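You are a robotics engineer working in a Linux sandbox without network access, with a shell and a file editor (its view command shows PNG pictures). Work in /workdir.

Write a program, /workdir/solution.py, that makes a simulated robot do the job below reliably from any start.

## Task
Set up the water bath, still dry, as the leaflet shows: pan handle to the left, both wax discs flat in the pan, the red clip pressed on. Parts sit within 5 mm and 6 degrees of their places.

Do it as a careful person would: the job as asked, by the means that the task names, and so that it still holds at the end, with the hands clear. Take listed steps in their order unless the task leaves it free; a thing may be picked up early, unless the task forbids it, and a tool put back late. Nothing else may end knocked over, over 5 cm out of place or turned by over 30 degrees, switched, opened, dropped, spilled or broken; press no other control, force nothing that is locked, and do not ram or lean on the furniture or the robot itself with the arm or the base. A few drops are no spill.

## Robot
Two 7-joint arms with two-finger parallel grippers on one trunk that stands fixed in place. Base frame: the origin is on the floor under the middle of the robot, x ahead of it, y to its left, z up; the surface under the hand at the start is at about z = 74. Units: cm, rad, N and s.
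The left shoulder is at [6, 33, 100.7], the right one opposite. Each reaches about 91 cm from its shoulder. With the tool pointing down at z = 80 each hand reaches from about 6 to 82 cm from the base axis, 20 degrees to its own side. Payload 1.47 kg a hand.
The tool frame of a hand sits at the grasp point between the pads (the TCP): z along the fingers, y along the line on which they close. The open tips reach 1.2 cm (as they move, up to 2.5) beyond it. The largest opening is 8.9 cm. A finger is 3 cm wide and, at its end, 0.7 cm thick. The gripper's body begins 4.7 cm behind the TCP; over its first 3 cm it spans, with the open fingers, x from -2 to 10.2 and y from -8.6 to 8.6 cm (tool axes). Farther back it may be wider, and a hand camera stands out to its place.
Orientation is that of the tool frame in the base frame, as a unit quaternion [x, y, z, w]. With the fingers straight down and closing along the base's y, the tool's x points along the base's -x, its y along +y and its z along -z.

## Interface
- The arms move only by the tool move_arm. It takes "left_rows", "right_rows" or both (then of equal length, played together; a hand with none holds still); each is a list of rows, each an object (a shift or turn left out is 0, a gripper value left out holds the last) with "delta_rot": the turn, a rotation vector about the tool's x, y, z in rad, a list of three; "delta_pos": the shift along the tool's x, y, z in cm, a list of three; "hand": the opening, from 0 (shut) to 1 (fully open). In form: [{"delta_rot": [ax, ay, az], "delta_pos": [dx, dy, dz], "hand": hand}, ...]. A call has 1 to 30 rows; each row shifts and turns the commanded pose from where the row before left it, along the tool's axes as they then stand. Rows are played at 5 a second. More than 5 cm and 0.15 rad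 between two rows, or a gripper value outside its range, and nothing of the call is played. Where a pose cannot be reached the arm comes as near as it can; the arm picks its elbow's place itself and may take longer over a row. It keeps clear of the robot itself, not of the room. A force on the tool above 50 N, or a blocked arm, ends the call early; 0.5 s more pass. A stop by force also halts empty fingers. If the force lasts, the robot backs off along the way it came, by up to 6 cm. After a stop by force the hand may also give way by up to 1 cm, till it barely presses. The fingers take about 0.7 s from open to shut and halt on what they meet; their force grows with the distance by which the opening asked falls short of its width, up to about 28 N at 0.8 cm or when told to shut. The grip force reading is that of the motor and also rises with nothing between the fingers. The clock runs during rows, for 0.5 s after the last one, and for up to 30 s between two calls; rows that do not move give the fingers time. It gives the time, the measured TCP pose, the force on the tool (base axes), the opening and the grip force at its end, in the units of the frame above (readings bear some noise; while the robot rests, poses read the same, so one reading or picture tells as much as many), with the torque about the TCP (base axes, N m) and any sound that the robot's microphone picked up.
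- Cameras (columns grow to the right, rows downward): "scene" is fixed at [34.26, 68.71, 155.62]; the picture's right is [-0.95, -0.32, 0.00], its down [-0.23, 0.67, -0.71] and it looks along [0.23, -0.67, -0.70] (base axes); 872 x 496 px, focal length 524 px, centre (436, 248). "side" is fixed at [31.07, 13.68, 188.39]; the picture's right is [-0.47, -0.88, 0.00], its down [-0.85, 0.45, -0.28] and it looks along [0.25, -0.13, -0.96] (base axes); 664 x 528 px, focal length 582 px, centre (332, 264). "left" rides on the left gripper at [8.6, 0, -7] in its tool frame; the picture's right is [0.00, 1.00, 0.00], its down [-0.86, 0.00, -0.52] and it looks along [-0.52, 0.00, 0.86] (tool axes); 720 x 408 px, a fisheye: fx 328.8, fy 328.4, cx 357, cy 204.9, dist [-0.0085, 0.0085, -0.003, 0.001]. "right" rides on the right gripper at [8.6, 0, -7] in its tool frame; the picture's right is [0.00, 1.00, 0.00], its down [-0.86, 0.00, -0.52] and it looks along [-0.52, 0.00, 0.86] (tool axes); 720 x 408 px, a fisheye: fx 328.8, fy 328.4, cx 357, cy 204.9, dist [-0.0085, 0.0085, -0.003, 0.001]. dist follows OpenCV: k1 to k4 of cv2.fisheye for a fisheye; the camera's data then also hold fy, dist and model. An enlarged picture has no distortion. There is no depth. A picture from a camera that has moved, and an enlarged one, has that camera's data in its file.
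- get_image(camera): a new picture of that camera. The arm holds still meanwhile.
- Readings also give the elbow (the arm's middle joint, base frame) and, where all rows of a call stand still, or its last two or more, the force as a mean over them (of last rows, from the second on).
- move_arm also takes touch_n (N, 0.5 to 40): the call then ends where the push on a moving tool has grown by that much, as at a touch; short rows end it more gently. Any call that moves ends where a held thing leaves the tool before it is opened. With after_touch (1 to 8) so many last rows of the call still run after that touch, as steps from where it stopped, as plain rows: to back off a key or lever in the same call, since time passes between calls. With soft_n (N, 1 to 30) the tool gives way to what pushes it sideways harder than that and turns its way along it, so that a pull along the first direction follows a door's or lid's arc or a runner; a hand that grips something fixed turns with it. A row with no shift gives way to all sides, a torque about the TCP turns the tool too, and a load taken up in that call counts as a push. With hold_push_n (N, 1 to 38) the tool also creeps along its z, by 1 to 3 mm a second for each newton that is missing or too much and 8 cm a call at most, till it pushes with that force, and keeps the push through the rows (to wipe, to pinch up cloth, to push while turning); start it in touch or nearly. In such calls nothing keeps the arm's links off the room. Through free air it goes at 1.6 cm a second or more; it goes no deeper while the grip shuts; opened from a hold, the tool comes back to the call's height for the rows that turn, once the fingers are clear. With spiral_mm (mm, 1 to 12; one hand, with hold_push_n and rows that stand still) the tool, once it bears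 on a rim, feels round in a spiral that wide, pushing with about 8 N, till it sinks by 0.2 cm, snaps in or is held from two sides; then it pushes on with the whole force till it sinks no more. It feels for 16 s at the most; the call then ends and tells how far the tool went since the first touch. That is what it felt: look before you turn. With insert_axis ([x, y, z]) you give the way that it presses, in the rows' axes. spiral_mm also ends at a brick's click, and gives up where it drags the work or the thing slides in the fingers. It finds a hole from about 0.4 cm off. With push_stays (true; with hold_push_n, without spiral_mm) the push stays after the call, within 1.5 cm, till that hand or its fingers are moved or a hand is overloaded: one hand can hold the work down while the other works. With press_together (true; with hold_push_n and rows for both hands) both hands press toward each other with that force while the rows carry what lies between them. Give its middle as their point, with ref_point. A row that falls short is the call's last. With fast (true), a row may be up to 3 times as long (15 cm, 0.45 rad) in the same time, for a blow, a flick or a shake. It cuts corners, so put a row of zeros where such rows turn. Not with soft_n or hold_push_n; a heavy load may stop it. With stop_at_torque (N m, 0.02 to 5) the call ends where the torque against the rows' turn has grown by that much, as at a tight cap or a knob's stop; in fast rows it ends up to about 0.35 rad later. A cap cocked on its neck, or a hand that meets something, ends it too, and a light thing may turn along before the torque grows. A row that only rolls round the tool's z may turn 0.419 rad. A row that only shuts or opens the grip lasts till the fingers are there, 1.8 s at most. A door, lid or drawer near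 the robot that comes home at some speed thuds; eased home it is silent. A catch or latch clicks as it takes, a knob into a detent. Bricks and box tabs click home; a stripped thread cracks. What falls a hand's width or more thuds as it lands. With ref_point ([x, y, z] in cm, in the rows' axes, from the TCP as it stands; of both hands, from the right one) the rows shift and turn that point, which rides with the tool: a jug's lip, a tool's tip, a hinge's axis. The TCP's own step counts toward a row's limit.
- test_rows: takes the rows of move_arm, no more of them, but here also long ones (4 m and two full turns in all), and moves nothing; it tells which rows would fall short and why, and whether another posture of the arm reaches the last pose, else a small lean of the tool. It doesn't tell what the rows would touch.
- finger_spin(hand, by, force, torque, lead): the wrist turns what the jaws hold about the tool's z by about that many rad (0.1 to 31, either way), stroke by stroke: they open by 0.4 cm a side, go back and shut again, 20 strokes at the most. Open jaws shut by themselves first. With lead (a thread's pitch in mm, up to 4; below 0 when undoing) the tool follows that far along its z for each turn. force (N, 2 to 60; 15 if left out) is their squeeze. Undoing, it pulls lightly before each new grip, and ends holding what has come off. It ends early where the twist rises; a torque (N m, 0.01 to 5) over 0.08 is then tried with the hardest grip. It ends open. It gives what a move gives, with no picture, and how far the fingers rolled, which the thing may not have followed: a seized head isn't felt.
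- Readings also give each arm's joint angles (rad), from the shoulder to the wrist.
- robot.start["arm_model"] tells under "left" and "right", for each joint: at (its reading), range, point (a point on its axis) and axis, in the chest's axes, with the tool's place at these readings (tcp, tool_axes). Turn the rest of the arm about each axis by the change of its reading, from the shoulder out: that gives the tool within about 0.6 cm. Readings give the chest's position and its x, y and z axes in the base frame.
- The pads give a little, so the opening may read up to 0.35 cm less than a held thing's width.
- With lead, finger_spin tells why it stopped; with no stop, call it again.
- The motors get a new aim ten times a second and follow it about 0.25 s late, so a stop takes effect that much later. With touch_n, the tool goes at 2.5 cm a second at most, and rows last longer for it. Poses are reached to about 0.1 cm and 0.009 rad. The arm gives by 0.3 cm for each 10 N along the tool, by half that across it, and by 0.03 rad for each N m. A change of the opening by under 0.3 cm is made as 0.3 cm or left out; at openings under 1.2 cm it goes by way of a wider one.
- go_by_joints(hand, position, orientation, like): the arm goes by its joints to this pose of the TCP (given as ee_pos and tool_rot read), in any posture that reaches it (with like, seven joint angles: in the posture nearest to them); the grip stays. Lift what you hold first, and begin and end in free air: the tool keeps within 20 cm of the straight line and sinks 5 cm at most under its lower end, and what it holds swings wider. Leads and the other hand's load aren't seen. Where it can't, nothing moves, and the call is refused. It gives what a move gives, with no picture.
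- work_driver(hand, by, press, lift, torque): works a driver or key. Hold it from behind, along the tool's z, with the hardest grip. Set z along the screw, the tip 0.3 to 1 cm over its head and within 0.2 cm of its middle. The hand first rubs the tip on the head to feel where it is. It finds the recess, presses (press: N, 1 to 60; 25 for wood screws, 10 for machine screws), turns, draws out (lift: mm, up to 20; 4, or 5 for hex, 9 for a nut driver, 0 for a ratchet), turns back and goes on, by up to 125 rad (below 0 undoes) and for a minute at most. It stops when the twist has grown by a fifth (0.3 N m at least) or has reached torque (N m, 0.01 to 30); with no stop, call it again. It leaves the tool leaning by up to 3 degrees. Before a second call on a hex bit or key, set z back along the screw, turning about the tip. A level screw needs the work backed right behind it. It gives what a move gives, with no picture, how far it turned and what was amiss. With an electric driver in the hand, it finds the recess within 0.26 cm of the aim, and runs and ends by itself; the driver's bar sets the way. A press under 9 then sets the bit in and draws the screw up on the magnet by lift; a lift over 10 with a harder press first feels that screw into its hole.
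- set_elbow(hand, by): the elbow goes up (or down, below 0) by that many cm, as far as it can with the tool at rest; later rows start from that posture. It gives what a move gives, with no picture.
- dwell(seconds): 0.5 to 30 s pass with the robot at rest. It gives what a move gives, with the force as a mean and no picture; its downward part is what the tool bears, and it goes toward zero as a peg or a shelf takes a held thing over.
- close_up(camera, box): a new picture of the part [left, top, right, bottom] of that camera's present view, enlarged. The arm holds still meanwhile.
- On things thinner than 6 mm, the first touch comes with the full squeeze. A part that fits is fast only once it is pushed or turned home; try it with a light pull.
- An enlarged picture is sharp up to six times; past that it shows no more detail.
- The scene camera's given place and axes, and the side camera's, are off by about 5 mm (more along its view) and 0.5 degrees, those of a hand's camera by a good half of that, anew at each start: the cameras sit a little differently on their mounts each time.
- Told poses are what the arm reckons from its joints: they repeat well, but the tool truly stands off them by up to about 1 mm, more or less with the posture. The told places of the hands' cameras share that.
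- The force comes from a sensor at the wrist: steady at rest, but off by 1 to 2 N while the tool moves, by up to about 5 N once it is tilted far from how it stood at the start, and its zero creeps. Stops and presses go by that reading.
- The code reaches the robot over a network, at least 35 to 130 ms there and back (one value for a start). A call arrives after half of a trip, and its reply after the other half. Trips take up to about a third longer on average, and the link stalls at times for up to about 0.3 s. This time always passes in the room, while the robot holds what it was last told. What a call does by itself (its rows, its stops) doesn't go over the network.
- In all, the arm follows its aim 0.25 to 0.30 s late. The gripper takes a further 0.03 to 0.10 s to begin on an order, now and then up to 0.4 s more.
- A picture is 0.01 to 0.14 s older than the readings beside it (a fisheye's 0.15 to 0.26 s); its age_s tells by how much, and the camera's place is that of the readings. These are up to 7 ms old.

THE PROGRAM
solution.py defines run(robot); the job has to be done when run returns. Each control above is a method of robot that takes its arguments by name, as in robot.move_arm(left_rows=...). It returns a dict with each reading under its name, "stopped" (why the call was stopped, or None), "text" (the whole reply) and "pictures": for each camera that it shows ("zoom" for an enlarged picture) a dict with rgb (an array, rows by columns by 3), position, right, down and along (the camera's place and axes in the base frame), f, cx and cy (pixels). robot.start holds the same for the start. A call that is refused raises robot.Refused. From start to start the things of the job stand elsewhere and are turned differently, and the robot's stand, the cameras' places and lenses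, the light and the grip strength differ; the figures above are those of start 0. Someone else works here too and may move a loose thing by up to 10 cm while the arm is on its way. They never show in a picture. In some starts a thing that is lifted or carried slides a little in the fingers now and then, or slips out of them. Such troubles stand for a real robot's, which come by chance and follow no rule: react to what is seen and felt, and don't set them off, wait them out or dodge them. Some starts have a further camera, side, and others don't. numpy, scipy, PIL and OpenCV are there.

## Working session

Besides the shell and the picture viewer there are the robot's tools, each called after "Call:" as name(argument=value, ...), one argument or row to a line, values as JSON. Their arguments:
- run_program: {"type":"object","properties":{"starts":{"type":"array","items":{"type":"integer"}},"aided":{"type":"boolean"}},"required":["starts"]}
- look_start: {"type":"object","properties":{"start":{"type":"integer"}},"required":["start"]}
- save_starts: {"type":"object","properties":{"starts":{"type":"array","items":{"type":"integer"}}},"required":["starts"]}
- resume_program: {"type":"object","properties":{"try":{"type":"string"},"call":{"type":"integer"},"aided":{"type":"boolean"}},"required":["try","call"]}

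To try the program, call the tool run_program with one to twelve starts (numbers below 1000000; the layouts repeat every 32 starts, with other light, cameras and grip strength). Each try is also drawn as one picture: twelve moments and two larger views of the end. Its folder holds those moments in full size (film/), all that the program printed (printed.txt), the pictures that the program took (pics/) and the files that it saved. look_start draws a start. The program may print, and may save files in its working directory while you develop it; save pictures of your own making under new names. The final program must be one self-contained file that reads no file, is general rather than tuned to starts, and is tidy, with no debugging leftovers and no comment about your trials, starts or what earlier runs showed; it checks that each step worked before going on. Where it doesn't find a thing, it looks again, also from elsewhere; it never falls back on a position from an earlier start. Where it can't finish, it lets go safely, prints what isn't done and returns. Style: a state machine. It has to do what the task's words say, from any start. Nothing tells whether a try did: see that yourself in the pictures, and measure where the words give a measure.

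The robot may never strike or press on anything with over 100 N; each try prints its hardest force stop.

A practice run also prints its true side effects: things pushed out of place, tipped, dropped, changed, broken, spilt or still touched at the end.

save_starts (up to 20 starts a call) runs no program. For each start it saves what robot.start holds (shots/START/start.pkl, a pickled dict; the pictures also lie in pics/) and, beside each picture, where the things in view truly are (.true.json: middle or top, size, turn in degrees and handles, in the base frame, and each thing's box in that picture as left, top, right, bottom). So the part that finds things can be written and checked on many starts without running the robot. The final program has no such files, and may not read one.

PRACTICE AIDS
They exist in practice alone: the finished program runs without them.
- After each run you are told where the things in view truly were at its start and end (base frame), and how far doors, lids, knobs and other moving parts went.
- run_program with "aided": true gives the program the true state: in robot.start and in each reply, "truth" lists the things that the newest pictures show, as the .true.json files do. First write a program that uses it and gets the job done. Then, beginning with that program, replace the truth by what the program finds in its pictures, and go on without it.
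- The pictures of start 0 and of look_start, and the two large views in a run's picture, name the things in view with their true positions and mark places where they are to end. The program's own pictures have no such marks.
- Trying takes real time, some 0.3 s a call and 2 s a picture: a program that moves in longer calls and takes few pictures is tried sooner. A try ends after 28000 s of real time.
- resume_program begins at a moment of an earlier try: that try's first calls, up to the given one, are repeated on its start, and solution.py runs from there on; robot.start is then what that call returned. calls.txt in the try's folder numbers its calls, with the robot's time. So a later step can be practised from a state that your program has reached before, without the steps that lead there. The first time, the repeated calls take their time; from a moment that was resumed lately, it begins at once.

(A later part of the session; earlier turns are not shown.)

```bash
cd /workdir && ls && wc -l src/*.py && ls runs | tail -20 && cat runs/042_start81/dev.txt | head -150
```

```text
dev
pics
runs
shots
solution.py
src
start0
tmp
    19 src/00_head.py
   295 src/10_geometry.py
   117 src/20_shapes.py
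   185 src/30_edges.py
   246 src/40_search.py
   220 src/50_arm.py
   268 src/60_parts.py
   345 src/70_planner.py
   386 src/80_skills.py
   302 src/90_job.py
  2383 total
040_start43
040_start44
040_start50
040_start52
040_start9
041_start42
041_start46
041_start49
042_start64
042_start65
042_start66
042_start67
042_start68
042_start70
042_start71
042_start72
042_start74
042_start76
042_start78
042_start81
  * FAULTS [('pan', 26), ('clip', 15)]
#0 t0 w0 cpu1 START 
#2 t7 w4 cpu1 SURVEY 
  #45 inspect warmer 0.47 [0.87 0.09] 399 d [0. 0. 0. 0. 0. 0.] at [63.29  8.36 76.2 ] tilt 0.5 hd -90.1
  !! Lost('the warmer is not where it was') [(array([ 0.37,  0.74,  0.57,  1.06, -0.38,  1.44, -2.27]), array([56.12,  8.4 , 97.19]))]
#45 t77 w144 cpu22 RECOVER 
#46 t79 w146 cpu22 SURVEY 
  leaf True cal [(np.True_, array([-0.17,  0.05,  0.41,  0.17, -0.05,  0.2 ])), (False, array([0., 0., 0., 0., 0., 0.]))] []
#80 t120 w236 cpu48 REVIEW 
#80 t120 w236 cpu48 CHOOSE 
#80 t120 w238 cpu49 CHECK lower wax disc
  #86 inspect lower wax disc 0.72 [0.69 0.75] 254 d [ 0.05  0.01  0.07 -0.   -0.   -0.  ] at [47.72 19.73 75.41] tilt 0.0 hd -89.7
#86 t157 w259 cpu50 PLAN lower wax disc
#86 t157 w266 cpu55 CHOOSE lower wax disc
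#86 t157 w267 cpu55 CHECK upper wax disc
  #93 inspect upper wax disc 0.76 [0.8  0.72] 254 d [ 0.08  0.02  0.01 -0.   -0.   -0.  ] at [65.82 23.02 75.4 ] tilt 0.0 hd -0.1
#93 t174 w279 cpu56 PLAN upper wax disc
#93 t174 w283 cpu58 CHOOSE upper wax disc
#93 t174 w284 cpu59 CHECK thermometer
  #99 inspect thermometer 0.81 [0.8  0.81] 337 d [-0.21 -0.43 -0.67 -1.04  1.57  0.13] at [56.86 -5.02 77.31] tilt 90.7 hd 142.9
#99 t188 w295 cpu60 PLAN thermometer
  plan False 2.2 l w0.28 g1.9 c0.2 sl2 at[54.4  -6.72 79.15] cam33 -> l w0.28 g1.0 c0.0 sl0 at[ 54.13 -11.76  79.89] cam-135
#99 t188 w309 cpu71 PICK thermometer
  #102 glance thermometer 0.78 [0.78] 164 d [-0.01 -0.01 -0.   -0.   -0.   -0.32] at [56.84 -5.03 77.31] tilt 90.7 hd 142.6
  #109 measure_grip thermometer 0.75 [0.75] 129 d [ 0.07 -0.05 -0.08 -0.    0.06  0.69] at [56.88 -5.11 81.67] tilt 90.5 hd 137.2
#109 t212 w328 cpu71 SET_DOWN thermometer
   #113 move_arm stop: stopped in row 19 (left hand): touch [] [ 0.2 -0.6  0.4]
#115 t229 w350 cpu72 CHOOSE thermometer
#115 t229 w350 cpu72 CHECK pot
  #121 inspect pot 0.71 [0.67 0.75] 411 d [ 0.04  0.05  0.05  0.   -0.   -0.06] at [70.61 41.91 75.25] tilt 0.0 hd 176.3
#121 t240 w359 cpu72 PLAN pot
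  plan True 0.0 l w0.44 g2.0 c0.0 sl0 at[63.69 42.36 80.96] cam-94 -> l w0.44 g1.1 c0.0 sl0 at[63.28  1.42 87.66] cam-0
#121 t240 w359 cpu72 PICK pot
  #124 glance pot 0.74 [0.74] 182 d [-0.03  0.05 -0.    0.   -0.   -0.  ] at [70.59 41.96 75.25] tilt 0.0 hd 176.3
  #131 measure_grip pot 0.73 [0.73] 154 d [-0.07  0.07 -0.12  0.31 -0.25  0.72] at [70.64 41.96 79.52] tilt 0.5 hd 176.6
#131 t256 w375 cpu73 CARRY pot
  #134 measure_grip pot 0.77 [0.77] 153 d [-0.03 -0.04  0.09  0.45 -0.01  0.15] at [63.47  8.34 84.09] tilt 0.6 hd -90.2
  #136 glance warmer 0.92 [0.92] 55 d [-0.26 -0.32 -0.    0.    0.   -0.  ] at [63.03  8.05 76.2 ] tilt 0.0 hd -90.1
  #139 measure_grip pot 0.77 [0.77] 153 d [-0.   -0.    0.01  0.02  0.01  0.01] at [63.03  8.02 83.87] tilt 0.3 hd -89.6
  #141 glance warmer 0.93 [0.93] 57 d [-0.01 -0.04 -0.    0.    0.   -0.  ] at [63.03  8.01 76.2 ] tilt 0.0 hd -90.1
#142 t268 w394 cpu74 PLACE pot
  #145 measure_grip pot 0.77 [0.77] 153 d [ 0.    0.   -0.   -0.01  0.   -0.01] at [63.07  8.09 82.8 ] tilt 0.2 hd -90.3
#148 t278 w405 cpu75 CHECK pot
  #154 inspect pot 0.79 [0.84 0.75] 410 d [ 0.03 -0.01 -0.94  0.08 -0.1  -0.42] at [63.09  8.02 81.01] tilt 0.0 hd -90.7
#154 t288 w413 cpu75 PLAN pot
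  plan True 0.0 l w0.44 g2.0 c0.0 sl0 at[63.    1.08 86.72] cam-1 -> l w0.44 g1.1 c0.0 sl0 at[63.02  1.07 87.66] cam-0
#154 t288 w413 cpu75 PICK pot
  #157 glance pot 0.79 [0.79] 181 d [-0.06 -0.    0.    0.    0.    0.02] at [63.02  8.01 81.01] tilt 0.0 hd -90.7
  #164 measure_grip pot 0.75 [0.75] 155 d [ 0.05  0.03  0.03  0.7  -0.16 -0.06] at [63.06  7.95 85.39] tilt 0.9 hd -90.5
#164 t304 w433 cpu76 CARRY pot
  #167 measure_grip pot 0.76 [0.76] 155 d [ 0.    0.01 -0.01 -0.02 -0.   -0.  ] at [63.11  8.08 83.94] tilt 0.2 hd -90.5
  #169 glance warmer 0.91 [0.91] 56 d [-0.    0.01 -0.    0.    0.   -0.  ] at [63.02  8.02 76.2 ] tilt 0.0 hd -90.1
#170 t309 w443 cpu76 PLACE pot
  #173 measure_grip pot 0.76 [0.76] 155 d [-0.    0.   -0.    0.05  0.03  0.03] at [63.04  8.11 82.87] tilt 0.2 hd -89.9
#176 t319 w460 cpu77 CHECK pot
  #182 inspect pot 0.78 [0.81 0.74] 410 d [ 0.12 -0.01 -0.9  -0.07 -0.21 -0.2 ] at [63.07  8.03 81.05] tilt 0.0 hd -90.0
#182 t328 w468 cpu78 PLAN pot
  plan True 0.0 l w0.44 g2.0 c0.0 sl0 at[63.07  1.09 86.77] cam0 -> l w0.44 g1.1 c0.0 sl0 at[63.02  1.08 87.66] cam-0
#182 t328 w468 cpu78 PICK pot
  #185 glance pot 0.77 [0.77] 180 d [-0.04 -0.06 -0.    0.    0.    0.08] at [63.03  7.97 81.05] tilt 0.0 hd -89.9
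  #192 measure_grip pot 0.75 [0.75] 155 d [-0.04  0.03 -0.09  0.67 -0.3   0.55] at [63.06  7.97 85.38] tilt 0.9 hd -89.5
#192 t344 w483 cpu78 CARRY pot
  #195 measure_grip pot 0.77 [0.77] 155 d [-0.01  0.    0.01  0.06  0.04  0.03] at [63.06  8.07 83.89] tilt 0.1 hd -90.1
  #197 glance warmer 0.92 [0.92] 56 d [-0.02 -0.   -0.    0.    0.    0.  ] at [63.    8.02 76.2 ] tilt 0.0 hd -90.1
#198 t349 w492 cpu79 PLACE pot
  #201 measure_grip pot 0.77 [0.77] 155 d [ 0.    0.01 -0.01  0.01 -0.   -0.01] at [63.03  8.06 82.91] tilt 0.1 hd -90.2
#204 t359 w504 cpu80 CHECK pot
  #210 inspect pot 0.78 [0.83 0.74] 410 d [ 0.07 -0.01 -0.91 -0.07  0.04 -0.28] at [63.05  8.04 81.04] tilt 0.0 hd -90.3
#210 t368 w513 cpu80 PLAN pot
  plan True 0.0 l w0.44 g2.0 c0.0 sl0 at[63.02  1.1  86.76] cam-0 -> l w0.44 g1.1 c0.0 sl0 at[62.99  1.08 87.66] cam-0
#210 t368 w514 cpu80 PICK pot
  #213 glance pot 0.79 [0.79] 180 d [-0.03 -0.05  0.    0.    0.    0.04] at [63.02  7.98 81.04] tilt 0.0 hd -90.2
  #220 measure_grip pot 0.75 [0.75] 154 d [-0.07  0.06 -0.01  0.57 -0.36  0.73] at [63.04  7.96 85.35] tilt 1.0 hd -89.7
#220 t385 w534 cpu81 CARRY pot
  #223 measure_grip pot 0.76 [0.76] 154 d [-0.02 -0.02  0.05  0.24  0.06  0.11] at [63.05  7.98 83.95] tilt 0.1 hd -90.1
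  #225 glance warmer 0.93 [0.93] 56 d [ 0.01 -0.04 -0.    0.    0.   -0.  ] at [63.01  7.98 76.2 ] tilt 0.0 hd -90.1
#226 t390 w543 cpu82 PLACE pot
  #229 measure_grip pot 0.76 [0.76] 154 d [ 0.01  0.   -0.02 -0.09 -0.06 -0.05] at [63.02  8.08 82.76] tilt 0.1 hd -90.1
#232 t400 w554 cpu82 CHECK pot
  #239 inspect pot 0.76 [0.79 0.74] 411 d [ 0.04 -0.02 -0.92 -0.09  0.02  0.04] at [63.02  7.98 81.02] tilt 0.0 hd -90.1
#239 t410 w564 cpu83 PLAN pot
  plan True 0.0 l w0.44 g2.0 c0.0 sl0 at[63.01  1.04 86.74] cam-0 -> l w0.44 g1.1 c0.0 sl0 at[63.    1.04 87.66] cam-0
#239 t410 w565 cpu83 PICK pot
  #243 glance pot 0.78 [0.78] 181 d [-0.05 -0.01  0.    0.    0.    0.03] at [62.98  7.97 81.02] tilt 0.0 hd -90.1
  #250 measure_grip pot 0.75 [0.75] 154 d [ 0.01  0.04 -0.    0.6   0.18  0.16] at [62.95  7.94 85.34] tilt 1.0 hd -90.1
#250 t427 w581 cpu84 CARRY pot
  #253 measure_grip pot 0.77 [0.77] 154 d [-0.01 -0.01  0.02  0.08  0.01  0.03] at [63.09  7.99 83.97] tilt 0.2 hd -90.0
  #255 glance warmer 0.92 [0.92] 54 d [ 0.03  0.02 -0.    0.    0.   -0.  ] at [63.04  8.   76.2 ] tilt 0.0 hd -90.1
#256 t432 w589 cpu85 PLACE pot
  #259 measure_grip pot 0.77 [0.77] 154 d [-0.    0.   -0.    0.03  0.02  0.03] at [63.05  8.06 82.78] tilt 0.1 hd -90.0
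#262 t442 w600 cpu85 CHECK pot
  #268 inspect pot 0.81 [0.86 0.76] 411 d [ 0.04  0.02 -0.92  0.14  0.02 -0.33] at [63.02  8.04 81.03] tilt 0.0 hd -90.2
#268 t452 w608 cpu86 PLAN pot
  plan True 0.0 l w0.44 g2.0 c0.0 sl0 at[57.02 11.53 86.75] cam-120 -> l w0.44 g1.1 c0.0 sl0 at[57.04 11.48 87.66] cam-120
#268 t452 w608 cpu86 PICK pot
  #271 glance pot 0.67 [0.67] 189 d [-0.01  0.04 -0.    0.   -0.    0.11] at [63.01  8.08 81.03] tilt 0.0 hd -90.1
  #278 measure_grip pot 0.72 [0.72] 157 d [-0.04  0.07 -0.08  0.48 -0.19  1.87] at [63.12  8.31 85.37] tilt 0.5 hd -88.3
#278 t465 w624 cpu86 CARRY pot
  #281 measure_grip pot 0.73 [0.73] 156 d [ 0.02 -0.   -0.01 -0.07  0.07 -0.12] at [63.15  8.01 83.98] tilt 0.2 hd -90.1
  #283 glance warmer 0.67 [0.67] 58 d [-0.09  0.29 -0.    0.   -0.   -0.  ] at [62.96  8.29 76.2 ] tilt 0.0 hd -90.1
  #286 measure_grip pot 0.73 [0.73] 157 d [-0.02  0.    0.02  0.07  0.19  0.12] at [63.    8.34 83.86] tilt 0.1 hd -90.0
  #288 glance warmer 0.62 [0.62] 64 d [-0.03  0.04 -0.    0.   -0.    0.  ] at [62.93  8.33 76.2 ] tilt 0.0 hd -90.1
#289 t474 w641 cpu87 PLACE pot
  #292 measure_grip pot 0.73 [0.73] 157 d [-0.   -0.01 -0.01  0.02 -0.24  0.03] at [62.86  8.26 82.77] tilt 0.4 hd -90.5
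#295 t484 w652 cpu88 CHECK pot
  #302 inspect pot 0.78 [0.74 0.83] 412 d [ 0.04  0.1  -0.92 -0.08 -0.11  0.39] at [62.98  8.51 81.02] tilt 0.0 hd -89.5
#302 t496 w662 cpu89 PLAN pot
  plan True 0.0 l w0.44 g2.0 c0.0 sl0 at[63.04  1.57 86.74] cam0 -> l w0.44 g1.1 c0.0 sl0 at[62.92  1.39 87.66] cam-0
#302 t496 w662 cpu89 PICK pot
  #305 glance pot 0.77 [0.77] 182 d [ 0.   -0.03  0.    0.    0.    0.  ] at [62.98  8.49 81.02] tilt 0.0 hd -89.5
  #312 measure_grip pot 0.75 [0.75] 155 d [ 0.06  0.02  0.01  0.72 -0.21 -0.14] at [63.06  8.47 85.4 ] tilt 1.1 hd -90.1
#312 t509 w676 cpu89 CARRY pot
  #315 measure_grip pot 0.77 [0.77] 155 d [ 0.    0.01 -0.    0.02  0.02 -0.02] at [63.    8.34 83.97] tilt 0.2 hd -90.1
  #317 glance warmer 0.89 [0.89] 63 d [ 0.08 -0.29 -0.    0.    0.    0.  ] at [63.01  8.04 76.2 ] tilt 0.0 hd -90.1
#318 t514 w684 cpu90 PLACE pot
  #321 measure_grip pot 0.76 [0.76] 155 d [-0.    0.   -0.01 -0.    0.01  0.02] at [62.97  8.13 82.84] tilt 0.5 hd -90.1
#324 t524 w697 cpu90 CHECK pot
  #330 inspect pot 0.74 [0.77 0.71] 411 d [ 0.04 -0.01 -0.92  0.05  0.06 -0.3 ] at [63.06  8.03 81.03] tilt 0.0 hd -90.2
#330 t534 w706 cpu91 PLAN pot
  plan True 0.0 l w0.44 g2.0 c0.0 sl0 at[57.06 11.52 86.75] cam-120 -> l w0.44 g1.1 c0.0 sl0 at[57.01 11.52 87.66] cam-120
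#330 t534 w706 cpu91 PICK pot
  #333 glance pot 0.75 [0.75] 190 d [-0.05  0.05 -0.    0.   -0.    0.11] at [63.01  8.07 81.03] tilt 0.0 hd -90.1
  #340 measure_grip pot 0.72 [0.72] 154 d [ 0.07  0.07 -0.11  0.4  -0.24  0.9 ] at [63.14  8.19 85.33] tilt 0.6 hd -89.5
#340 t546 w721 cpu92 CARRY pot
  #343 measure_grip pot 0.73 [0.73] 154 d [ 0.01  0.   -0.    0.01  0.06 -0.07] at [63.06  8.08 83.92] tilt 0.2 hd -90.1
  #345 glance warmer 0.66 [0.66] 58 d [-0.07  0.25 -0.    0.   -0.   -0.  ] at [62.95  8.29 76.2 ] tilt 0.0 hd -90.1
#346 t552 w729 cpu93 PLACE pot
  #349 measure_grip pot 0.73 [0.73] 154 d [-0.01 -0.   -0.   -0.   -0.03  0.06] at [62.92  8.35 82.83] tilt 0.1 hd -90.0
#352 t562 w740 cpu93 CHECK pot
  #359 inspect pot 0.81 [0.76 0.86] 411 d [-0.03  0.06 -0.91 -0.05  0.05  0.51] at [62.92  8.25 81.04] tilt 0.0 hd -89.5
#359 t574 w749 cpu94 PLAN pot
  plan True 0.0 l w0.44 g2.0 c0.0 sl0 at[56.88 11.67 86.76] cam-120 -> l w0.44 g1.1 c0.0 sl0 at[56.94 11.77 87.66] cam-120
#359 t574 w749 cpu94 PICK pot
  #362 glance pot 0.6 [0.6] 189 d [-0.01  0.03 -0.    0.   -0.    0.19] at [62.91  8.28 81.04] tilt 0.0 hd -89.3
  #369 measure_grip pot 0.72 [0.72] 156 d [ 0.01  0.07 -0.11  0.44 -0.19  1.5 ] at [62.93  8.53 85.36] tilt 0.7 hd -88.1
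#369 t591 w766 cpu94 CARRY pot
  #372 measure_grip pot 0.73 [0.73] 156 d [-0.    0.   -0.    0.01  0.08  0.04] at [63.06  8.3  83.91] tilt 0.2 hd -89.8
  #374 glance warmer 0.63 [0.63] 62 d [-0.02  0.02 -0.    0.   -0.   -0.  ] at [62.93  8.31 76.2 ] tilt 0.0 hd -90.1
#375 t596 w775 cpu95 PLACE pot
  #378 measure_grip pot 0.72 [0.72] 156 d [-0.01 -0.    0.    0.04 -0.03  0.06] at [62.95  8.3  82.83] tilt 0.1 hd -90.3
#381 t605 w787 cpu95 CHECK pot
  #388 inspect pot 0.76 [0.73 0.8 ] 411 d [-0.08  0.12 -0.9  -0.05  0.07  0.89] at [62.86  8.43 81.05] tilt 0.0 hd -89.4
#388 t618 w797 cpu96 PLAN pot
  plan True 0.0 l w0.44 g2.0 c0.0 sl0 at[62.94  1.5  86.77] cam1 -> l w0.44 g1.1 c0.0 sl0 at[62.92  1.37 87.66] cam-0
#388 t618 w798 cpu96 PICK pot
  #391 glance pot 0.76 [0.76] 181 d [-0.03 -0.05 -0.    0.    0.   -0.01] at [62.84  8.39 81.05] tilt 0.0 hd -89.4
  #398 measure_grip pot 0.75 [0.75] 155 d [ 0.06  0.03 -0.1   0.69 -0.06 -0.16] at [62.83  8.29 85.35] tilt 1.0 hd -89.5
#398 t631 w811 cpu97 CARRY pot
  #401 measure_grip pot 0.77 [0.77] 155 d [ 0.    0.01 -0.    0.02  0.01 -0.02] at [63.05  8.44 83.99] tilt 0.3 hd -90.5
  #403 glance warmer 0.87 [0.87] 64 d [ 0.09 -0.26 -0.    0.    0.    0.  ] at [63.02  8.05 76.2 ] tilt 0.0 hd -90.1
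```

```bash
cd /workdir && cat src/90_job.py
```

```text
# ---------------------------------------------------------------------------------------------
# The job
# ---------------------------------------------------------------------------------------------

WANTED, ENOUGH, ALLOWED = (0.27, 2.5 * DEG), (0.42, 4.5 * DEG), (0.5, 6 * DEG)
AWKWARD, NEAR = 3.5, 0.9
MOST_PICKS, MOST_ADJUSTMENTS, MOST_TROUBLES = 14, 8, 24


class State(Enum):
    START = auto()
    SURVEY = auto()
    CHOOSE = auto()
    CHECK = auto()
    PLAN = auto()
    DRAG = auto()
    PICK = auto()
    SET_DOWN = auto()
    CARRY = auto()
    ALIGN = auto()
    PLACE = auto()
    PRESS = auto()
    ADJUST = auto()
    NUDGE = auto()
    REVIEW = auto()
    RECOVER = auto()
    FINISH = auto()
    END = auto()


class Job:
    """The state machine.  Each state is a method that returns the next state."""

    def __init__(self, robot):
        self.robot, self.worker = robot, Worker(robot)
        self.scene = self.worker.scene
        self.part = self.move = self.put = None
        self.to_seat = self.snapped = self.reviewed = False
        self.foreseen = set()
        self.troubles = 0

    def run(self, state=State.START):
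        while state is not State.END:
            try:
                state = getattr(self, state.name.lower())()
            except (Trouble, self.robot.Refused) as trouble:
                print(f"{state.name.lower()}: {trouble}")
                if state in (State.PICK, State.CARRY, State.ALIGN, State.PLACE):
                    self.move.pick.grasp.cost += 0.7
                self.troubles += 1
                state = State.RECOVER if self.troubles < MOST_TROUBLES else State.FINISH

    def planner(self, part, grasps=None):
        return Planner(self.scene, self.worker.arms, part, grasps)

    def start(self):
        for arm in self.worker.arms:
            arm.go_by_joints(arm.parking)
        return State.SURVEY

    def survey(self):
        scene, first = self.scene, self.scene.warmer.pose is None
        self.worker.survey(thorough=not first)
        if scene.warmer.pose is None:
            raise Trouble("the warmer is not in sight")
        if first:
            self.worker.inspect(scene.warmer)
        return State.REVIEW

    def choose(self):
        """Put right what sits a little off.  Else take the leaflet's next part, unless a later
        one has to be moved out of a spot that will be too tight by its turn."""
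        scene = self.scene
        lower, upper = scene.discs
        for self.part in scene.in_sight():
            if self.part.follows or self.part is lower or self.part.adjustments >= MOST_ADJUSTMENTS:
                continue
            built_on = any(part.placed for part in scene.after(self.part))
            limits = ENOUGH if built_on or self.part.adjustments > 2 else WANTED
            if not all(scene.within(part, *limits) for part in (scene.discs if self.part is upper else [self.part])):
                return State.NUDGE if self.part is upper else State.ADJUST
        waiting = [part for part in scene.parts if not part.placed]
        if not waiting:
            return State.FINISH if self.reviewed else State.REVIEW
        self.part = waiting[0]
        if self.part.pose is None:
            raise Lost(f"the {self.part.name} is not in sight")
        for later in waiting[1:]:
            if later.pose is not None and later not in self.foreseen and later.shape.radius < 5:
                self.foreseen.add(later)
                if self.planner(later).direct(AWKWARD) is None:
                    self.part = later
                    break
        return State.CHECK

    def check(self):
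        """See from close by whether the part is in its seat."""
        scene, part = self.scene, self.part
        if part is scene.clip and scene.in_turn(part) and not part.picks:
            self.worker.inspect(part.base)
        self.worker.inspect(part)
        part.placed = scene.in_turn(part) and scene.seated(part)
        if part.placed and part is scene.clip and not self.snapped:
            part.placed = False
            return State.PRESS
        return State.CHOOSE if part.placed else State.PLAN

    def plan(self):
        scene, part = self.scene, self.part
        if part.picks >= MOST_PICKS:
            return State.FINISH
        planner = self.planner(part)
        direct, detour = planner.direct(), None
        if direct is None:
            detour = planner.detour()
        elif direct.cost > AWKWARD and not part.picks:
            detour = planner.by_spot(direct.cost - 0.5)
        self.move, self.to_seat = detour or direct, detour is None
        if detour is None and not scene.in_turn(part):
            return State.CHOOSE
        return State.PICK if self.move else State.DRAG

    def drag(self):
        """Draw a part out of a spot that is too tight for any grasp."""
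        worker, part = self.worker, self.part
        part.picks += 1
        move = self.planner(part).drag()
        if move is None:
            raise Trouble(f"the {part.name} cannot be grasped where it lies")
        met = worker.slide(move.pick, (move.put.place - part.pose)[:3, 3], 3.0)
        worker.leave(move.put if met else move.pick)
        if not met:
            raise Lost(f"the fingertips missed the {part.name}")
        part.pose = move.put.place
        return State.CHECK

    def pick(self):
        worker, part, hold = self.worker, self.part, self.move.pick
        if not worker.approach(part, hold, hold.gap):
            return State.CHECK
        part.picks, part.adjustments, part.misses, self.reviewed = part.picks + 1, 0, [], False
        worker.grasp(part, hold)
        worker.lift(hold.standoff)
        worker.measure_grip()
        self.put = self.move.put
        return State.CARRY if self.to_seat else State.SET_DOWN

    def set_down(self):
        self.worker.set_down(self.put.place)
        if separation(self.part.pose, self.put.place)[0] > 2.0:
            self.move.pick.grasp.cost += 1.0
        return State.CHOOSE

    def plan_put(self):
        """The hold that seats the part as it now sits in the fingers, at best turned as planned."""
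        worker, part = self.worker, self.part
        seat = part.nearest_alike(self.scene.seat(part), self.put.place)
        if part.placed:
            return replace(self.put, grasp=worker.grip, place=seat)
        planner = Planner(self.scene, [worker.arm], part, [worker.grip])
        for site in planner.seat_sites([seat]) + planner.seats:
            if site.hold(0):
                return site.hold(0)
        raise Trouble(f"the {part.name} sits badly in the fingers")

    def hover(self):
        """Take the part over its seat.  Returns by what distance and angle it had to be moved."""
        worker = self.worker
        self.put = self.plan_put()
        above = shifted(self.put.tool, self.part.hover * EZ)
        distance, angle = separation(worker.arm.aim, above)
        if distance < 1.2 and angle < 8 * DEG:
            worker.arm.follow([above], step=0.5, turn_step=0.05)
        else:
            worker.travel(worker.arm, above)
        return distance, angle

    def carry(self):
        """Bring the part over its seat, till the camera sees it there."""
        worker, part = self.worker, self.part
        self.hover()
        for _ in range(4):
            worker.measure_grip()
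            worker.glance(part.base)
            distance, angle = self.hover()
            if distance < 0.3 and angle < 2 * DEG:
                return State.ALIGN if part.follows else State.PLACE
        raise Trouble(f"the {part.name} does not stay put in the fingers")

    def align(self):
        """Line a close-fitting part up with its base, as the other hand's camera sees them."""
        for _ in range(4):
            self.worker.watch()
            distance, angle = self.hover()
            if distance < 0.5 and angle < 3 * DEG:
                return State.PLACE
        raise Trouble(f"the {self.part.name} does not stay put in the fingers")

    def place(self):
        """Lower the part onto its seat, and let go."""
        worker, part = self.worker, self.part
        if not (part.follows or part.falls[0]):
            worker.lower(self.put, -NEAR)
            worker.measure_grip()
            self.put = self.plan_put()
        seat = self.scene.seat(part)
        worker.lower(self.put, 0 if self.put.place[2, 3] > seat[2, 3] + 0.1 else 0.5)
        worker.release(self.put)
        part.pose = shifted(part.pose, (seat[2, 3] - part.pose[2, 3]) * EZ)
        if not part.placed:
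            return State.CHECK
        for rider in self.scene.parts:
            if rider.rests_on(part):
                rider.pose = part.pose @ inverse(self.move.pick.place) @ rider.pose
        return State.REVIEW

    def press(self):
        """Press the clip home with the shut fingertips."""
        worker, clip = self.worker, self.part
        clip.pose = pose(clip.pose[:3, 3], clip.base.pose[:3, :3])
        hold = self.planner(clip, CLIP_TOUCHES).hold_in_place()
        if hold is None:
            raise Trouble("the clip cannot be reached to press it")
        self.snapped, self.reviewed = worker.touch(hold) and worker.push_home(), False
        worker.leave(hold)
        if not self.snapped:
            hold.grasp.cost += 1.0
            raise Trouble("the clip did not snap on")
        worker.travel(hold.arm, hold.arm.aim, FULL_GAP)
        clip.placed = True
        return State.REVIEW

    def adjust(self):
        """Lift a seated part a little, with all that it carries, to place it better."""
        worker, part = self.worker, self.part
        hold = self.planner(part).hold_in_place()
        part.adjustments += 1 if hold else MOST_ADJUSTMENTS
        if hold is None:
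            return State.CHOOSE
        self.move, self.put, self.reviewed = Move(hold, hold), hold, False
        hold.grasp.cost += 0.3
        if not worker.approach(part, hold, hold.gap):
            return State.REVIEW
        worker.grasp(part, hold)
        worker.lift(NEAR * EZ)
        return State.PLACE

    def nudge(self):
        """Slide the wax discs with the shut fingertips: under a light push the upper one slides
        on the lower one, and under a firm push both go together."""
        worker, (lower, upper) = self.worker, self.scene.discs
        hold = self.planner(upper, DISC_TOUCHES).hold_in_place()
        low, high = [(self.scene.seat(disc) - disc.pose)[:3, 3] * [1, 1, 0] for disc in (lower, upper)]
        alone = np.linalg.norm(high - low) > WANTED[0] and upper.adjustments % 2 == 0
        shift, push, discs = (high - low, 1.0, [upper]) if alone else ((high + low) / 2, 5.0, [lower, upper])
        upper.adjustments += 1 if hold else MOST_ADJUSTMENTS
        if hold is None or np.linalg.norm(shift) < 0.15:
            return State.CHOOSE
        self.reviewed = False
        if worker.slide(hold, 1.15 * shift, push):
            for disc in discs:
                disc.pose = shifted(disc.pose, shift)
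        worker.leave(hold)
        return State.CHECK

    def review(self):
        """Look over what has been built."""
        scene, in_sight = self.scene, self.scene.in_sight()
        for part in scene.parts:
            if part.placed and part.follows:
                part.pose = scene.seat(part)
            if part in in_sight:
                part.placed = False
                self.worker.inspect(part)
                part.placed = scene.seated(part)
        self.reviewed = True
        return State.CHOOSE

    def recover(self):
        self.worker.free_hand()
        self.foreseen.clear()
        return State.SURVEY

    def finish(self):
        """Leave both hands empty and clear, and tell what is not done."""
        worker, scene = self.worker, self.scene
        with suppress(Trouble, self.robot.Refused):
            worker.free_hand()
        with suppress(Trouble, self.robot.Refused):
            if worker.held:
                worker.let_go()
            worker.park()
        faults = [f"the {part.name} is not {'within its tolerance' if part.placed else 'in place'}"
                  for part in scene.parts if not (part.placed and scene.within(part, *ALLOWED))]
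        print("Not done: " + "; ".join(faults) if faults else "The water bath is set up.")
        return State.END


def run(robot):
    Job(robot).run()
```

```bash
cd /workdir && cat src/80_skills.py
```

```text
# ---------------------------------------------------------------------------------------------
# Skills
# ---------------------------------------------------------------------------------------------

WORKSPACE = np.array([(36, -62, 72), (100, 62, 88)])
FIRST_STATIONS = [((61, 40, 115), 0, 22), ((61, 13, 115), 0, 22)]
LAST_STATIONS = [((54, 48, 116), -50, 15), ((64, 24, 112), -80, 25), ((57, 9, 114), -20, 30)]
TOP_VIEWS = range(0, 360, 30), (0, 18, 36, 54)
SIDE_VIEWS = range(30, 151, 15), (-36, -24, -12, 0)
GOOD_SCORE, SURE_SCORE = 0.45, 0.7
TOUCH, FIRM_TOUCH, MOST_PUSH = 2.5, 7.0, 45.0


class Lost(Trouble):
    """A thing is not where it was believed to be."""


class Worker:
    """Moves the arms about the scene, looks at it, and keeps what is known of it up to date."""

    def __init__(self, robot):
        self.arms = [Arm(robot, side) for side in ("left", "right")]
        self.scene = Scene()
        self.arm = None
        self.held = None
        self.grip = None

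    def arms_for(self, T):
        """The arms, the better one to work at a pose with first; the one at work is favoured."""
        return sorted(self.arms, key=lambda arm: np.linalg.norm(arm.chain.points[0] - T[:3, 3]) - 8 * (arm is self.arm))

    def travel(self, arm, target, gap=None):
        """Take a hand through free air to a pose, with the other hand out of the way."""
        if self.arm not in (None, arm) or (arm.swivel > 1.2 and not self.held):
            self.park()
        self.arm = arm
        load = [(self.held.shape, inverse(self.grip.tool))] if self.held else []
        self.steer(arm, target, self.scene.things(self.held), gap, load)

    def steer(self, arm, target, things, gap, load=()):
        bodies = [(hand_shape(min(arm.gap, gap or FULL_GAP)), np.eye(4)), *load]
        arm.follow(route(arm, target, bodies, self.scene, things), gap=gap)
        if target is arm.parking and arm.swivel > 0.4:
            arm.go_by_joints(target)
        elif 0.4 < arm.swivel < 1.3 and arm.joints[1] > 0.3:
            arm.raise_elbow()

    def park(self):
        if self.arm:
            self.steer(self.arm, self.arm.parking, self.scene.things(), FULL_GAP)
        self.arm = None

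    # Looking

    def stations(self, thorough):
        """Rounds of (arm, tool pose) to look from: over the workspace, over the bath, and from elsewhere."""
        def spread(stations):
            return [(arm, pose((x, y * arm.outward, z), tool_down(yaw * arm.outward * DEG, lean * DEG)))
                    for arm in sorted(self.arms, key=lambda arm: arm is not self.arm)
                    for (x, y, z), yaw, lean in stations]

        yield spread(FIRST_STATIONS), not thorough
        if self.scene.warmer.pose is not None:
            arm = self.arms_for(self.scene.warmer.pose)[0]
            tools = [camera_over(self.scene.warmer.pose[:3, 3] + shift, tool_down(-30 * DEG * arm.outward, lean * DEG))
                     for shift, lean in (((1, 0, 42), 30), ((-9, 5 * arm.outward, 39), 45))]
            yield [(arm, tool) for tool in tools], True
        yield spread(LAST_STATIONS), True

    def survey(self, thorough):
        """Look over the workspace and find all that is not in its place yet."""
        views = []
        for stations, enough in self.stations(thorough):
            for arm, tool in stations:
                self.travel(arm, tool, FULL_GAP)
                if not arm.calibrated:
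                    arm.calibrate()
                    arm.set_gap(FULL_GAP)
                views.append(arm.look())
            if self.find_fixtures(views) and enough and self.find_parts(views):
                return

    def find_fixtures(self, views):
        scene = self.scene
        if scene.warmer.pose is None:
            fit = search(WARMER_LOOKS, views, [(Evidence(views, *WORKSPACE), np.arange(77, 83.1, 0.8))], [])
            if fit is None:
                return False
            scene.warmer.pose = levelled(fit.pose, WARMER.centre)
        else:
            self.follow_board(views)
        if scene.leaflet is None:
            behind = apply(scene.warmer.pose, BOARD.outline)[:, 0].max() + 1.5
            evidence = Evidence(views, (behind, *WORKSPACE[0, 1:]), WORKSPACE[1])
            fit = search(LEAFLET_LOOKS, views, [(evidence, [scene.table_level])], [], SLIDING)
            scene.leaflet = (LEAFLET, fit.pose) if fit else (LEAFLET_ROOM, scene.warmer.pose @ LEAFLET_ROOM_PLACE)
        return True

    def follow_board(self, views):
        """If the board has been shifted, take all that stands on it to have gone along."""
        warmer = self.scene.warmer
        fit = warmer.fit([warmer.pose], views, self.scene.things(warmer), SLIDING)
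        if fit.score > GOOD_SCORE and separation(fit.pose, warmer.pose)[0] > 0.35:
            change = fit.pose @ inverse(warmer.pose)
            for part in [warmer] + self.scene.parts:
                if part.pose is not None:
                    part.pose = change @ part.pose

    def area_around(self, views, centre, half_width, top):
        """Evidence about a point, and all the heights up to `top` at which a thing may lie."""
        low = centre * [1, 1, 0] + (-half_width, -half_width, WORKSPACE[0, 2])
        high = centre * [1, 1, 0] + (half_width, half_width, top)
        return Evidence(views, low, high), np.arange(self.scene.table_level, top, 0.65)

    def find_parts(self, views):
        """Search the board and the table, and at any height the bath and where a part last was."""
        scene = self.scene
        loose = {part: part.pose for part in scene.parts if not part.placed}
        for part in loose:
            part.pose = None
        top = max(apply(T, shape.outline)[:, 2].max() for shape, T in scene.things() if shape.radius < 15)
        areas = [(Evidence(views, *WORKSPACE), (scene.board_level, scene.table_level)),
                 self.area_around(views, scene.warmer.pose[:3, 3], 14, top + 1)]
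        for part, last in loose.items():
            others = scene.things()
            hints = [scene.warmer.pose @ stand for stand in part.stands if not part.picks]
            hints += [scene.seat(part)] * scene.in_turn(part) * (part.picks > 0) + [last] * (last is not None)
            nearby = [] if last is None else [self.area_around(views, last[:3, 3], 14, scene.board_level + 6)]
            fit = search(part.looks, views, areas + nearby, others, hints=hints, misses=part.misses)
            if fit:
                part.pose = part.settled(fit, views, others).pose
                if abs(part.pose[2, 3] - scene.board_level) < 0.3:
                    part.pose[2, 3] = scene.board_level
        lower, upper = scene.discs
        if not lower.placed and upper.pose is not None and (
                lower.pose is None or separation(upper.pose, scene.seat(lower))[0] < 2):
            lower.pose, upper.pose = upper.pose, lower.pose
        return all(part.pose is not None for part in loose)

    def inspect(self, part):
        """Measure a part's pose from close by.  If it fits poorly, see whether it lies otherwise."""
        scene, others = self.scene, self.scene.things(part)
        views = self.close_views(part)
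        fit = part.settled(part.fit([part.pose], views, others), views, others)
        if fit.score < SURE_SCORE and part.base is not None:
            centre = apply(part.pose, part.shape.centre)
            area = self.area_around(views, centre, 2 * part.shape.radius + 2, centre[2] + 1)
            found = search(part.looks, views, [area], others, sure=1.0)
            starts = [fit.pose @ pose(R=turn(spin * EZ)) for spin in both(7 * DEG)]
            for start in starts + ([found.pose] if found else []):
                other = part.settled(part.fit([start], views, others), views, others)
                if other.score > fit.score + 0.06:
                    fit = other
        if fit.score < GOOD_SCORE or np.nanmin(fit.scores) < GOOD_SCORE - 0.1:
            part.misses.append(part.pose)
            raise Lost(f"the {part.name} is not where it was")
        part.pose = fit.pose
        lower, upper = scene.discs
        if part is upper and lower.placed:
            starts = [lower.pose] + [shifted(lower.pose, shift) for shift in 0.5 * ring_points(6)]
            fit = lower.fit(starts, views, scene.things(lower), SHIFTING)
            if fit.score > SURE_SCORE and fit.count > 20:
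                lower.pose = fit.pose

    def close_views(self, part):
        """Close-ups of a part from two sides, by the first arm that gets there."""
        scene = self.scene
        for arm in self.arms_for(part.pose):
            views = []
            with suppress(NoWay):
                for tool in vantages(arm, part.shape, part.pose, scene.things(part), scene.ground(), TOP_VIEWS, 3):
                    self.travel(arm, tool, FULL_GAP)
                    views.append(arm.look(part.outline(1.2)))
            if views:
                return views
        raise Trouble(f"no hand can look at the {part.name} from close by")

    def glance(self, part):
        """Follow a part at rest in one more view; returns how far it lay off."""
        view, others = self.arm.look(part.outline(1.2)), self.scene.things(part)
        if len(visible_edges(part.shape, part.pose, view, others)) < 30:
            return 0.0
        fit = part.fit([part.pose], [view], others, SHIFTING if part.placed else SLIDING)
        if fit.score < GOOD_SCORE:
            raise Lost(f"the {part.name} is not where it was")
        moved, part.pose = separation(part.pose, fit.pose)[0], fit.pose
        return moved

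    def measure_grip(self):
        """See how the held part sits in the fingers."""
        arm, part, in_tool = self.arm, self.held, inverse(self.grip.tool)
        part.pose = arm.tool @ in_tool
        view = arm.look(part.outline(1.15))
        tool = arm.seen_tool
        axes = np.kron(np.eye(2), tool[:3, :3])
        starts = [tool @ pose(slide * EZ, turn(swing * DEG * EY)) @ in_tool
                  for slide, swing in [(0, swing) for swing in either_way(6, 14, 25)] + [(0.4, 0)]]
        fit = part.fit(starts, [view], self.scene.things(part), axes @ IN_FINGERS @ axes.T)
        if fit.score < GOOD_SCORE:
            raise Trouble(f"the {part.name} is not seen in the fingers")
        part.pose, self.grip = fit.pose, Grasp(inverse(fit.pose) @ tool, self.grip.width)

    def watch(self):
        """With the other hand's camera, see from the side how the held part stands over its base.
        Only what shows across the lines of sight is trusted."""
        holder, part, scene = self.arm, self.held, self.scene
        watcher = next(arm for arm in self.arms if arm is not holder)
        part.pose = holder.tool @ inverse(self.grip.tool)
        hand, views = [(hand_shape(holder.gap), holder.tool)], []
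        points = np.vstack([part.outline(1.4), scene.seat(part)[:3, 3] + 2.5 * ring_points(8) - 3 * EZ])
        tools = vantages(watcher, part.shape, part.pose, scene.things(part) + hand, scene.ground(), SIDE_VIEWS, 5)
        try:
            with suppress(NoWay):
                for tool in tools:
                    self.steer(watcher, tool, scene.things() + hand, FULL_GAP)
                    views.append(watcher.look(points))
        finally:
            if tools:
                self.steer(watcher, watcher.parking, scene.things() + hand, FULL_GAP)
        fits = {thing: thing.fit([thing.pose], views, scene.things(thing) + hand, hold)
                for thing, hold in ((part, FREE), (part.base, LEVEL))}
        if min(fit.score for fit in fits.values()) < GOOD_SCORE:
            return
        sights = unit([view.eye - scene.seat(part)[:3, 3] for view in views])
        across = len(views) * np.eye(3) - sights.T @ sights
        for thing, fit in fits.items():
            shift = fit.pose[:3, 3] - thing.pose[:3, 3]
            thing.pose = shifted(fit.pose, -np.linalg.solve(np.eye(3) + 20 * across, shift))
        self.grip = Grasp(inverse(part.pose) @ holder.tool, self.grip.width)

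    # Handling

    def feel_towards(self, target, way, slow=0.8):
        """Move to a pose, slowly over the last stretch along `way`.  Returns whether a touch ended it."""
        stopped = None
        if (target[:3, 3] - self.arm.aim[:3, 3]) @ unit(way) > slow:
            stopped = self.arm.move([shifted(target, -slow * unit(way))], step=0.4, touch_n=TOUCH)
        return bool(stopped or self.arm.move([target], step=0.12, touch_n=TOUCH))

    def approach(self, part, hold, gap):
        """Bring a hand to its standoff.  Returns whether the part still lies as planned."""
        self.travel(hold.arm, shifted(hold.tool, hold.standoff), gap)
        return self.glance(part) < 0.5

    def grasp(self, part, hold):
        """From the standoff, close the fingers on a part."""
        arm, tool = hold.arm, part.pose @ hold.grasp.tool
        self.arm.follow([shifted(tool, hold.standoff)])
        if self.feel_towards(tool, -hold.standoff) and separation(arm.tool, tool)[0] > 0.3:
            arm.move([shifted(tool, hold.standoff)])
            raise Lost(f"the fingers met something on their way to the {part.name}")
        if not arm.squeeze(hold.grasp.width) or abs(arm.gap - hold.grasp.width) > 0.45:
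            arm.set_gap(hold.gap)
            arm.move([shifted(tool, hold.standoff)])
            raise Lost(f"the fingers missed the {part.name}")
        self.held, self.grip = part, hold.grasp

    def lift(self, shift):
        start = self.arm.aim
        self.arm.follow([shifted(start, up * EZ) for up in (0.2, 0.6)] + [shifted(start, shift)], step=1.2)

    def lower(self, hold, beyond):
        """Lower the held part till it touches, or is so far `beyond` the place of a hold.  Where
        it catches on the way, try next where the way in is then most likely to be; where it has
        begun to go in, push more firmly."""
        arm, part, axes = self.arm, self.held, hold.place[:3, :2]
        doubt, steps = np.array(part.doubt), np.linspace(-3, 3, 61)
        grid = np.stack(np.meshgrid(steps, steps, indexing="ij"), axis=-1)
        offsets, belief = grid * doubt, np.exp(-0.5 * np.sum(grid ** 2, axis=-1))
        reach = np.hypot(0.7 * np.array(part.play), 0.025) / (doubt * (steps[1] - steps[0]))
        rim = -np.inf
        for _ in range(int(5 * np.prod(doubt / part.play)) + 1):
            chance = ndimage.gaussian_filter(belief, reach, mode="constant")
            goal = shifted(hold.tool, axes @ offsets[np.unravel_index(chance.argmax(), chance.shape)])
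            over, under = shifted(goal, (arm.aim[2, 3] - goal[2, 3]) * EZ), shifted(goal, -beyond * EZ)
            stopped = arm.move([over, under], step=0.13, touch_n=TOUCH)
            rim = max(rim, arm.tool[2, 3])
            if stopped and goal[2, 3] + part.guided < arm.tool[2, 3] < rim - 0.12:
                stopped = arm.move([under], step=0.13, touch_n=FIRM_TOUCH)
            miss = arm.tool[:3, 3] - hold.tool[:3, 3]
            if stopped and not arm.squeeze(self.grip.width):
                raise Trouble(f"the {part.name} slipped out")
            if not stopped or miss[2] < part.guided:
                return
            belief *= 1 - 0.85 * np.exp(-0.5 * np.sum(((offsets - miss @ axes) / part.play) ** 2, axis=-1))
            arm.move([shifted(arm.aim, (rim + 0.35 - arm.aim[2, 3]) * EZ)])
        self.lift(1.5 * EZ)
        raise Trouble(f"the {part.name} catches on its way down")

    def release(self, hold):
        """Open the fingers and draw them back."""
        arm, part = self.arm, self.held
        part.pose, self.held = arm.tool @ inverse(self.grip.tool), None
        arm.set_gap(hold.gap)
        self.arm.follow([shifted(arm.aim, hold.standoff)], step=1.0)

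    def touch(self, hold):
        """Set the shut fingertips on a part.  Returns whether they met it."""
        self.travel(hold.arm, shifted(hold.tool, hold.standoff), 0)
        self.arm.follow([hold.tool], step=0.5)
        return self.feel_towards(shifted(hold.tool, -1.5 * EZ), -EZ, 1.8)

    def leave(self, hold):
        """Draw the shut fingertips back from a touch."""
        self.arm.move([shifted(self.arm.aim, 0.8 * EZ)], step=0.4)
        self.arm.rest()
        self.arm.follow([shifted(hold.tool, hold.standoff)], step=1.0)

    def slide(self, hold, shift, push):
        """Set the shut fingertips on a part and draw it along.  Returns whether they met it."""
        met = self.touch(hold)
        if met:
            self.arm.move([self.arm.aim] * 4 + [shifted(self.arm.aim, shift)], step=0.4, hold_push_n=push)
        return met

    def push_home(self):
        """From a touch, bear down harder and harder till something snaps.  The arm's give to the
        sides is made up for, as it would tip the work.  Returns whether it snapped."""
        arm = self.arm
        touch, unloaded, zero, arm.heard = arm.tool, arm.aim, arm.push, ""
        while "snap" not in arm.heard and arm.push - zero < MOST_PUSH and touch[2, 3] - arm.tool[2, 3] < 1.5:
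            step = 0.8 * np.concatenate([touch[:3, 3] - arm.tool[:3, 3], rotvec(touch[:3, :3] @ arm.tool[:3, :3].T)])
            step[2] = -0.25
            if arm.move([nudged(arm.aim, step, arm.aim[:3, 3])]):
                break
        arm.move([unloaded], step=0.4)
        return "snap" in arm.heard

    def withdraw(self, things):
        """Rise from whatever the hand has come to, as far as there is room between some things.
        An empty hand may also draw back along its fingers."""
        arm = self.arm
        hand, arm.aim = hand_shape(arm.gap), arm.tool
        ways = [EZ] if self.held else [EZ, -arm.aim[:3, 2]]
        least, path = min(LEAST_ROOM, clearance(hand, arm.aim, things, 1) - 0.1), [arm.aim]
        while len(path) <= 10 and path[-1][2, 3] < self.scene.board_level + 24:
            steps = [shifted(path[-1], way) for way in ways]
            rooms = np.where(arm.chain.solve(steps)[1], [clearance(hand, T, things, 1) for T in steps], -np.inf)
            if rooms.max() < least:
                break
            path.append(steps[rooms.argmax()])
        arm.move(path, step=1.1)

    def set_down(self, place=None):
        """Put the held part on the board, at best at a given place."""
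        planner = Planner(self.scene, [self.arm], self.held, [self.grip])
        stances = (self.held.looks.stances[0], (self.arm.tool @ inverse(self.grip.tool))[:3, :3])
        spots = (self.held.alike(T) for stance in stances for places in planner.free_spots(stance) for T in places)
        for places in itertools.chain([] if place is None else [[place]], spots):
            raised = [shifted(T, up * EZ) for T in places for up in (0, 0.3, 0.7, 1.5, 3)]
            hold = planner.sites(raised, planner.now, LIFT)[0].hold(0)
            if hold:
                with suppress(NoWay):
                    self.travel(self.arm, shifted(hold.tool, LIFT * EZ))
                    self.feel_towards(shifted(hold.tool, -3.5 * EZ), -EZ, 4.5)
                    self.release(hold)
                    return
        self.let_go()

    def free_hand(self):
        """Get the hand that was at work empty and clear."""
        arm, part = self.arm, self.held
        if arm is None:
            return
        if part:
            part.pose = arm.tool @ inverse(self.grip.tool)
            if not arm.squeeze(self.grip.width):
                self.held = None
                self.scene.let_fall(part)
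            elif part.placed:
                self.feel_towards(shifted(arm.aim, -1.5 * EZ), -EZ, 1.5)
                arm.set_gap(self.grip.width + 0.7)
                self.held = part = None
        self.withdraw(self.scene.things(part))
        if self.held:
            self.set_down()

    def let_go(self):
        """Lower what the hand holds till it touches, and open."""
        arm = self.arm
        self.feel_towards(shifted(arm.aim, (self.scene.table_level - arm.aim[2, 3]) * EZ), -EZ)
        arm.set_gap(self.grip.width + 1.0)
        self.held.pose, self.held = arm.tool @ inverse(self.grip.tool), None
        self.withdraw(self.scene.things())
```

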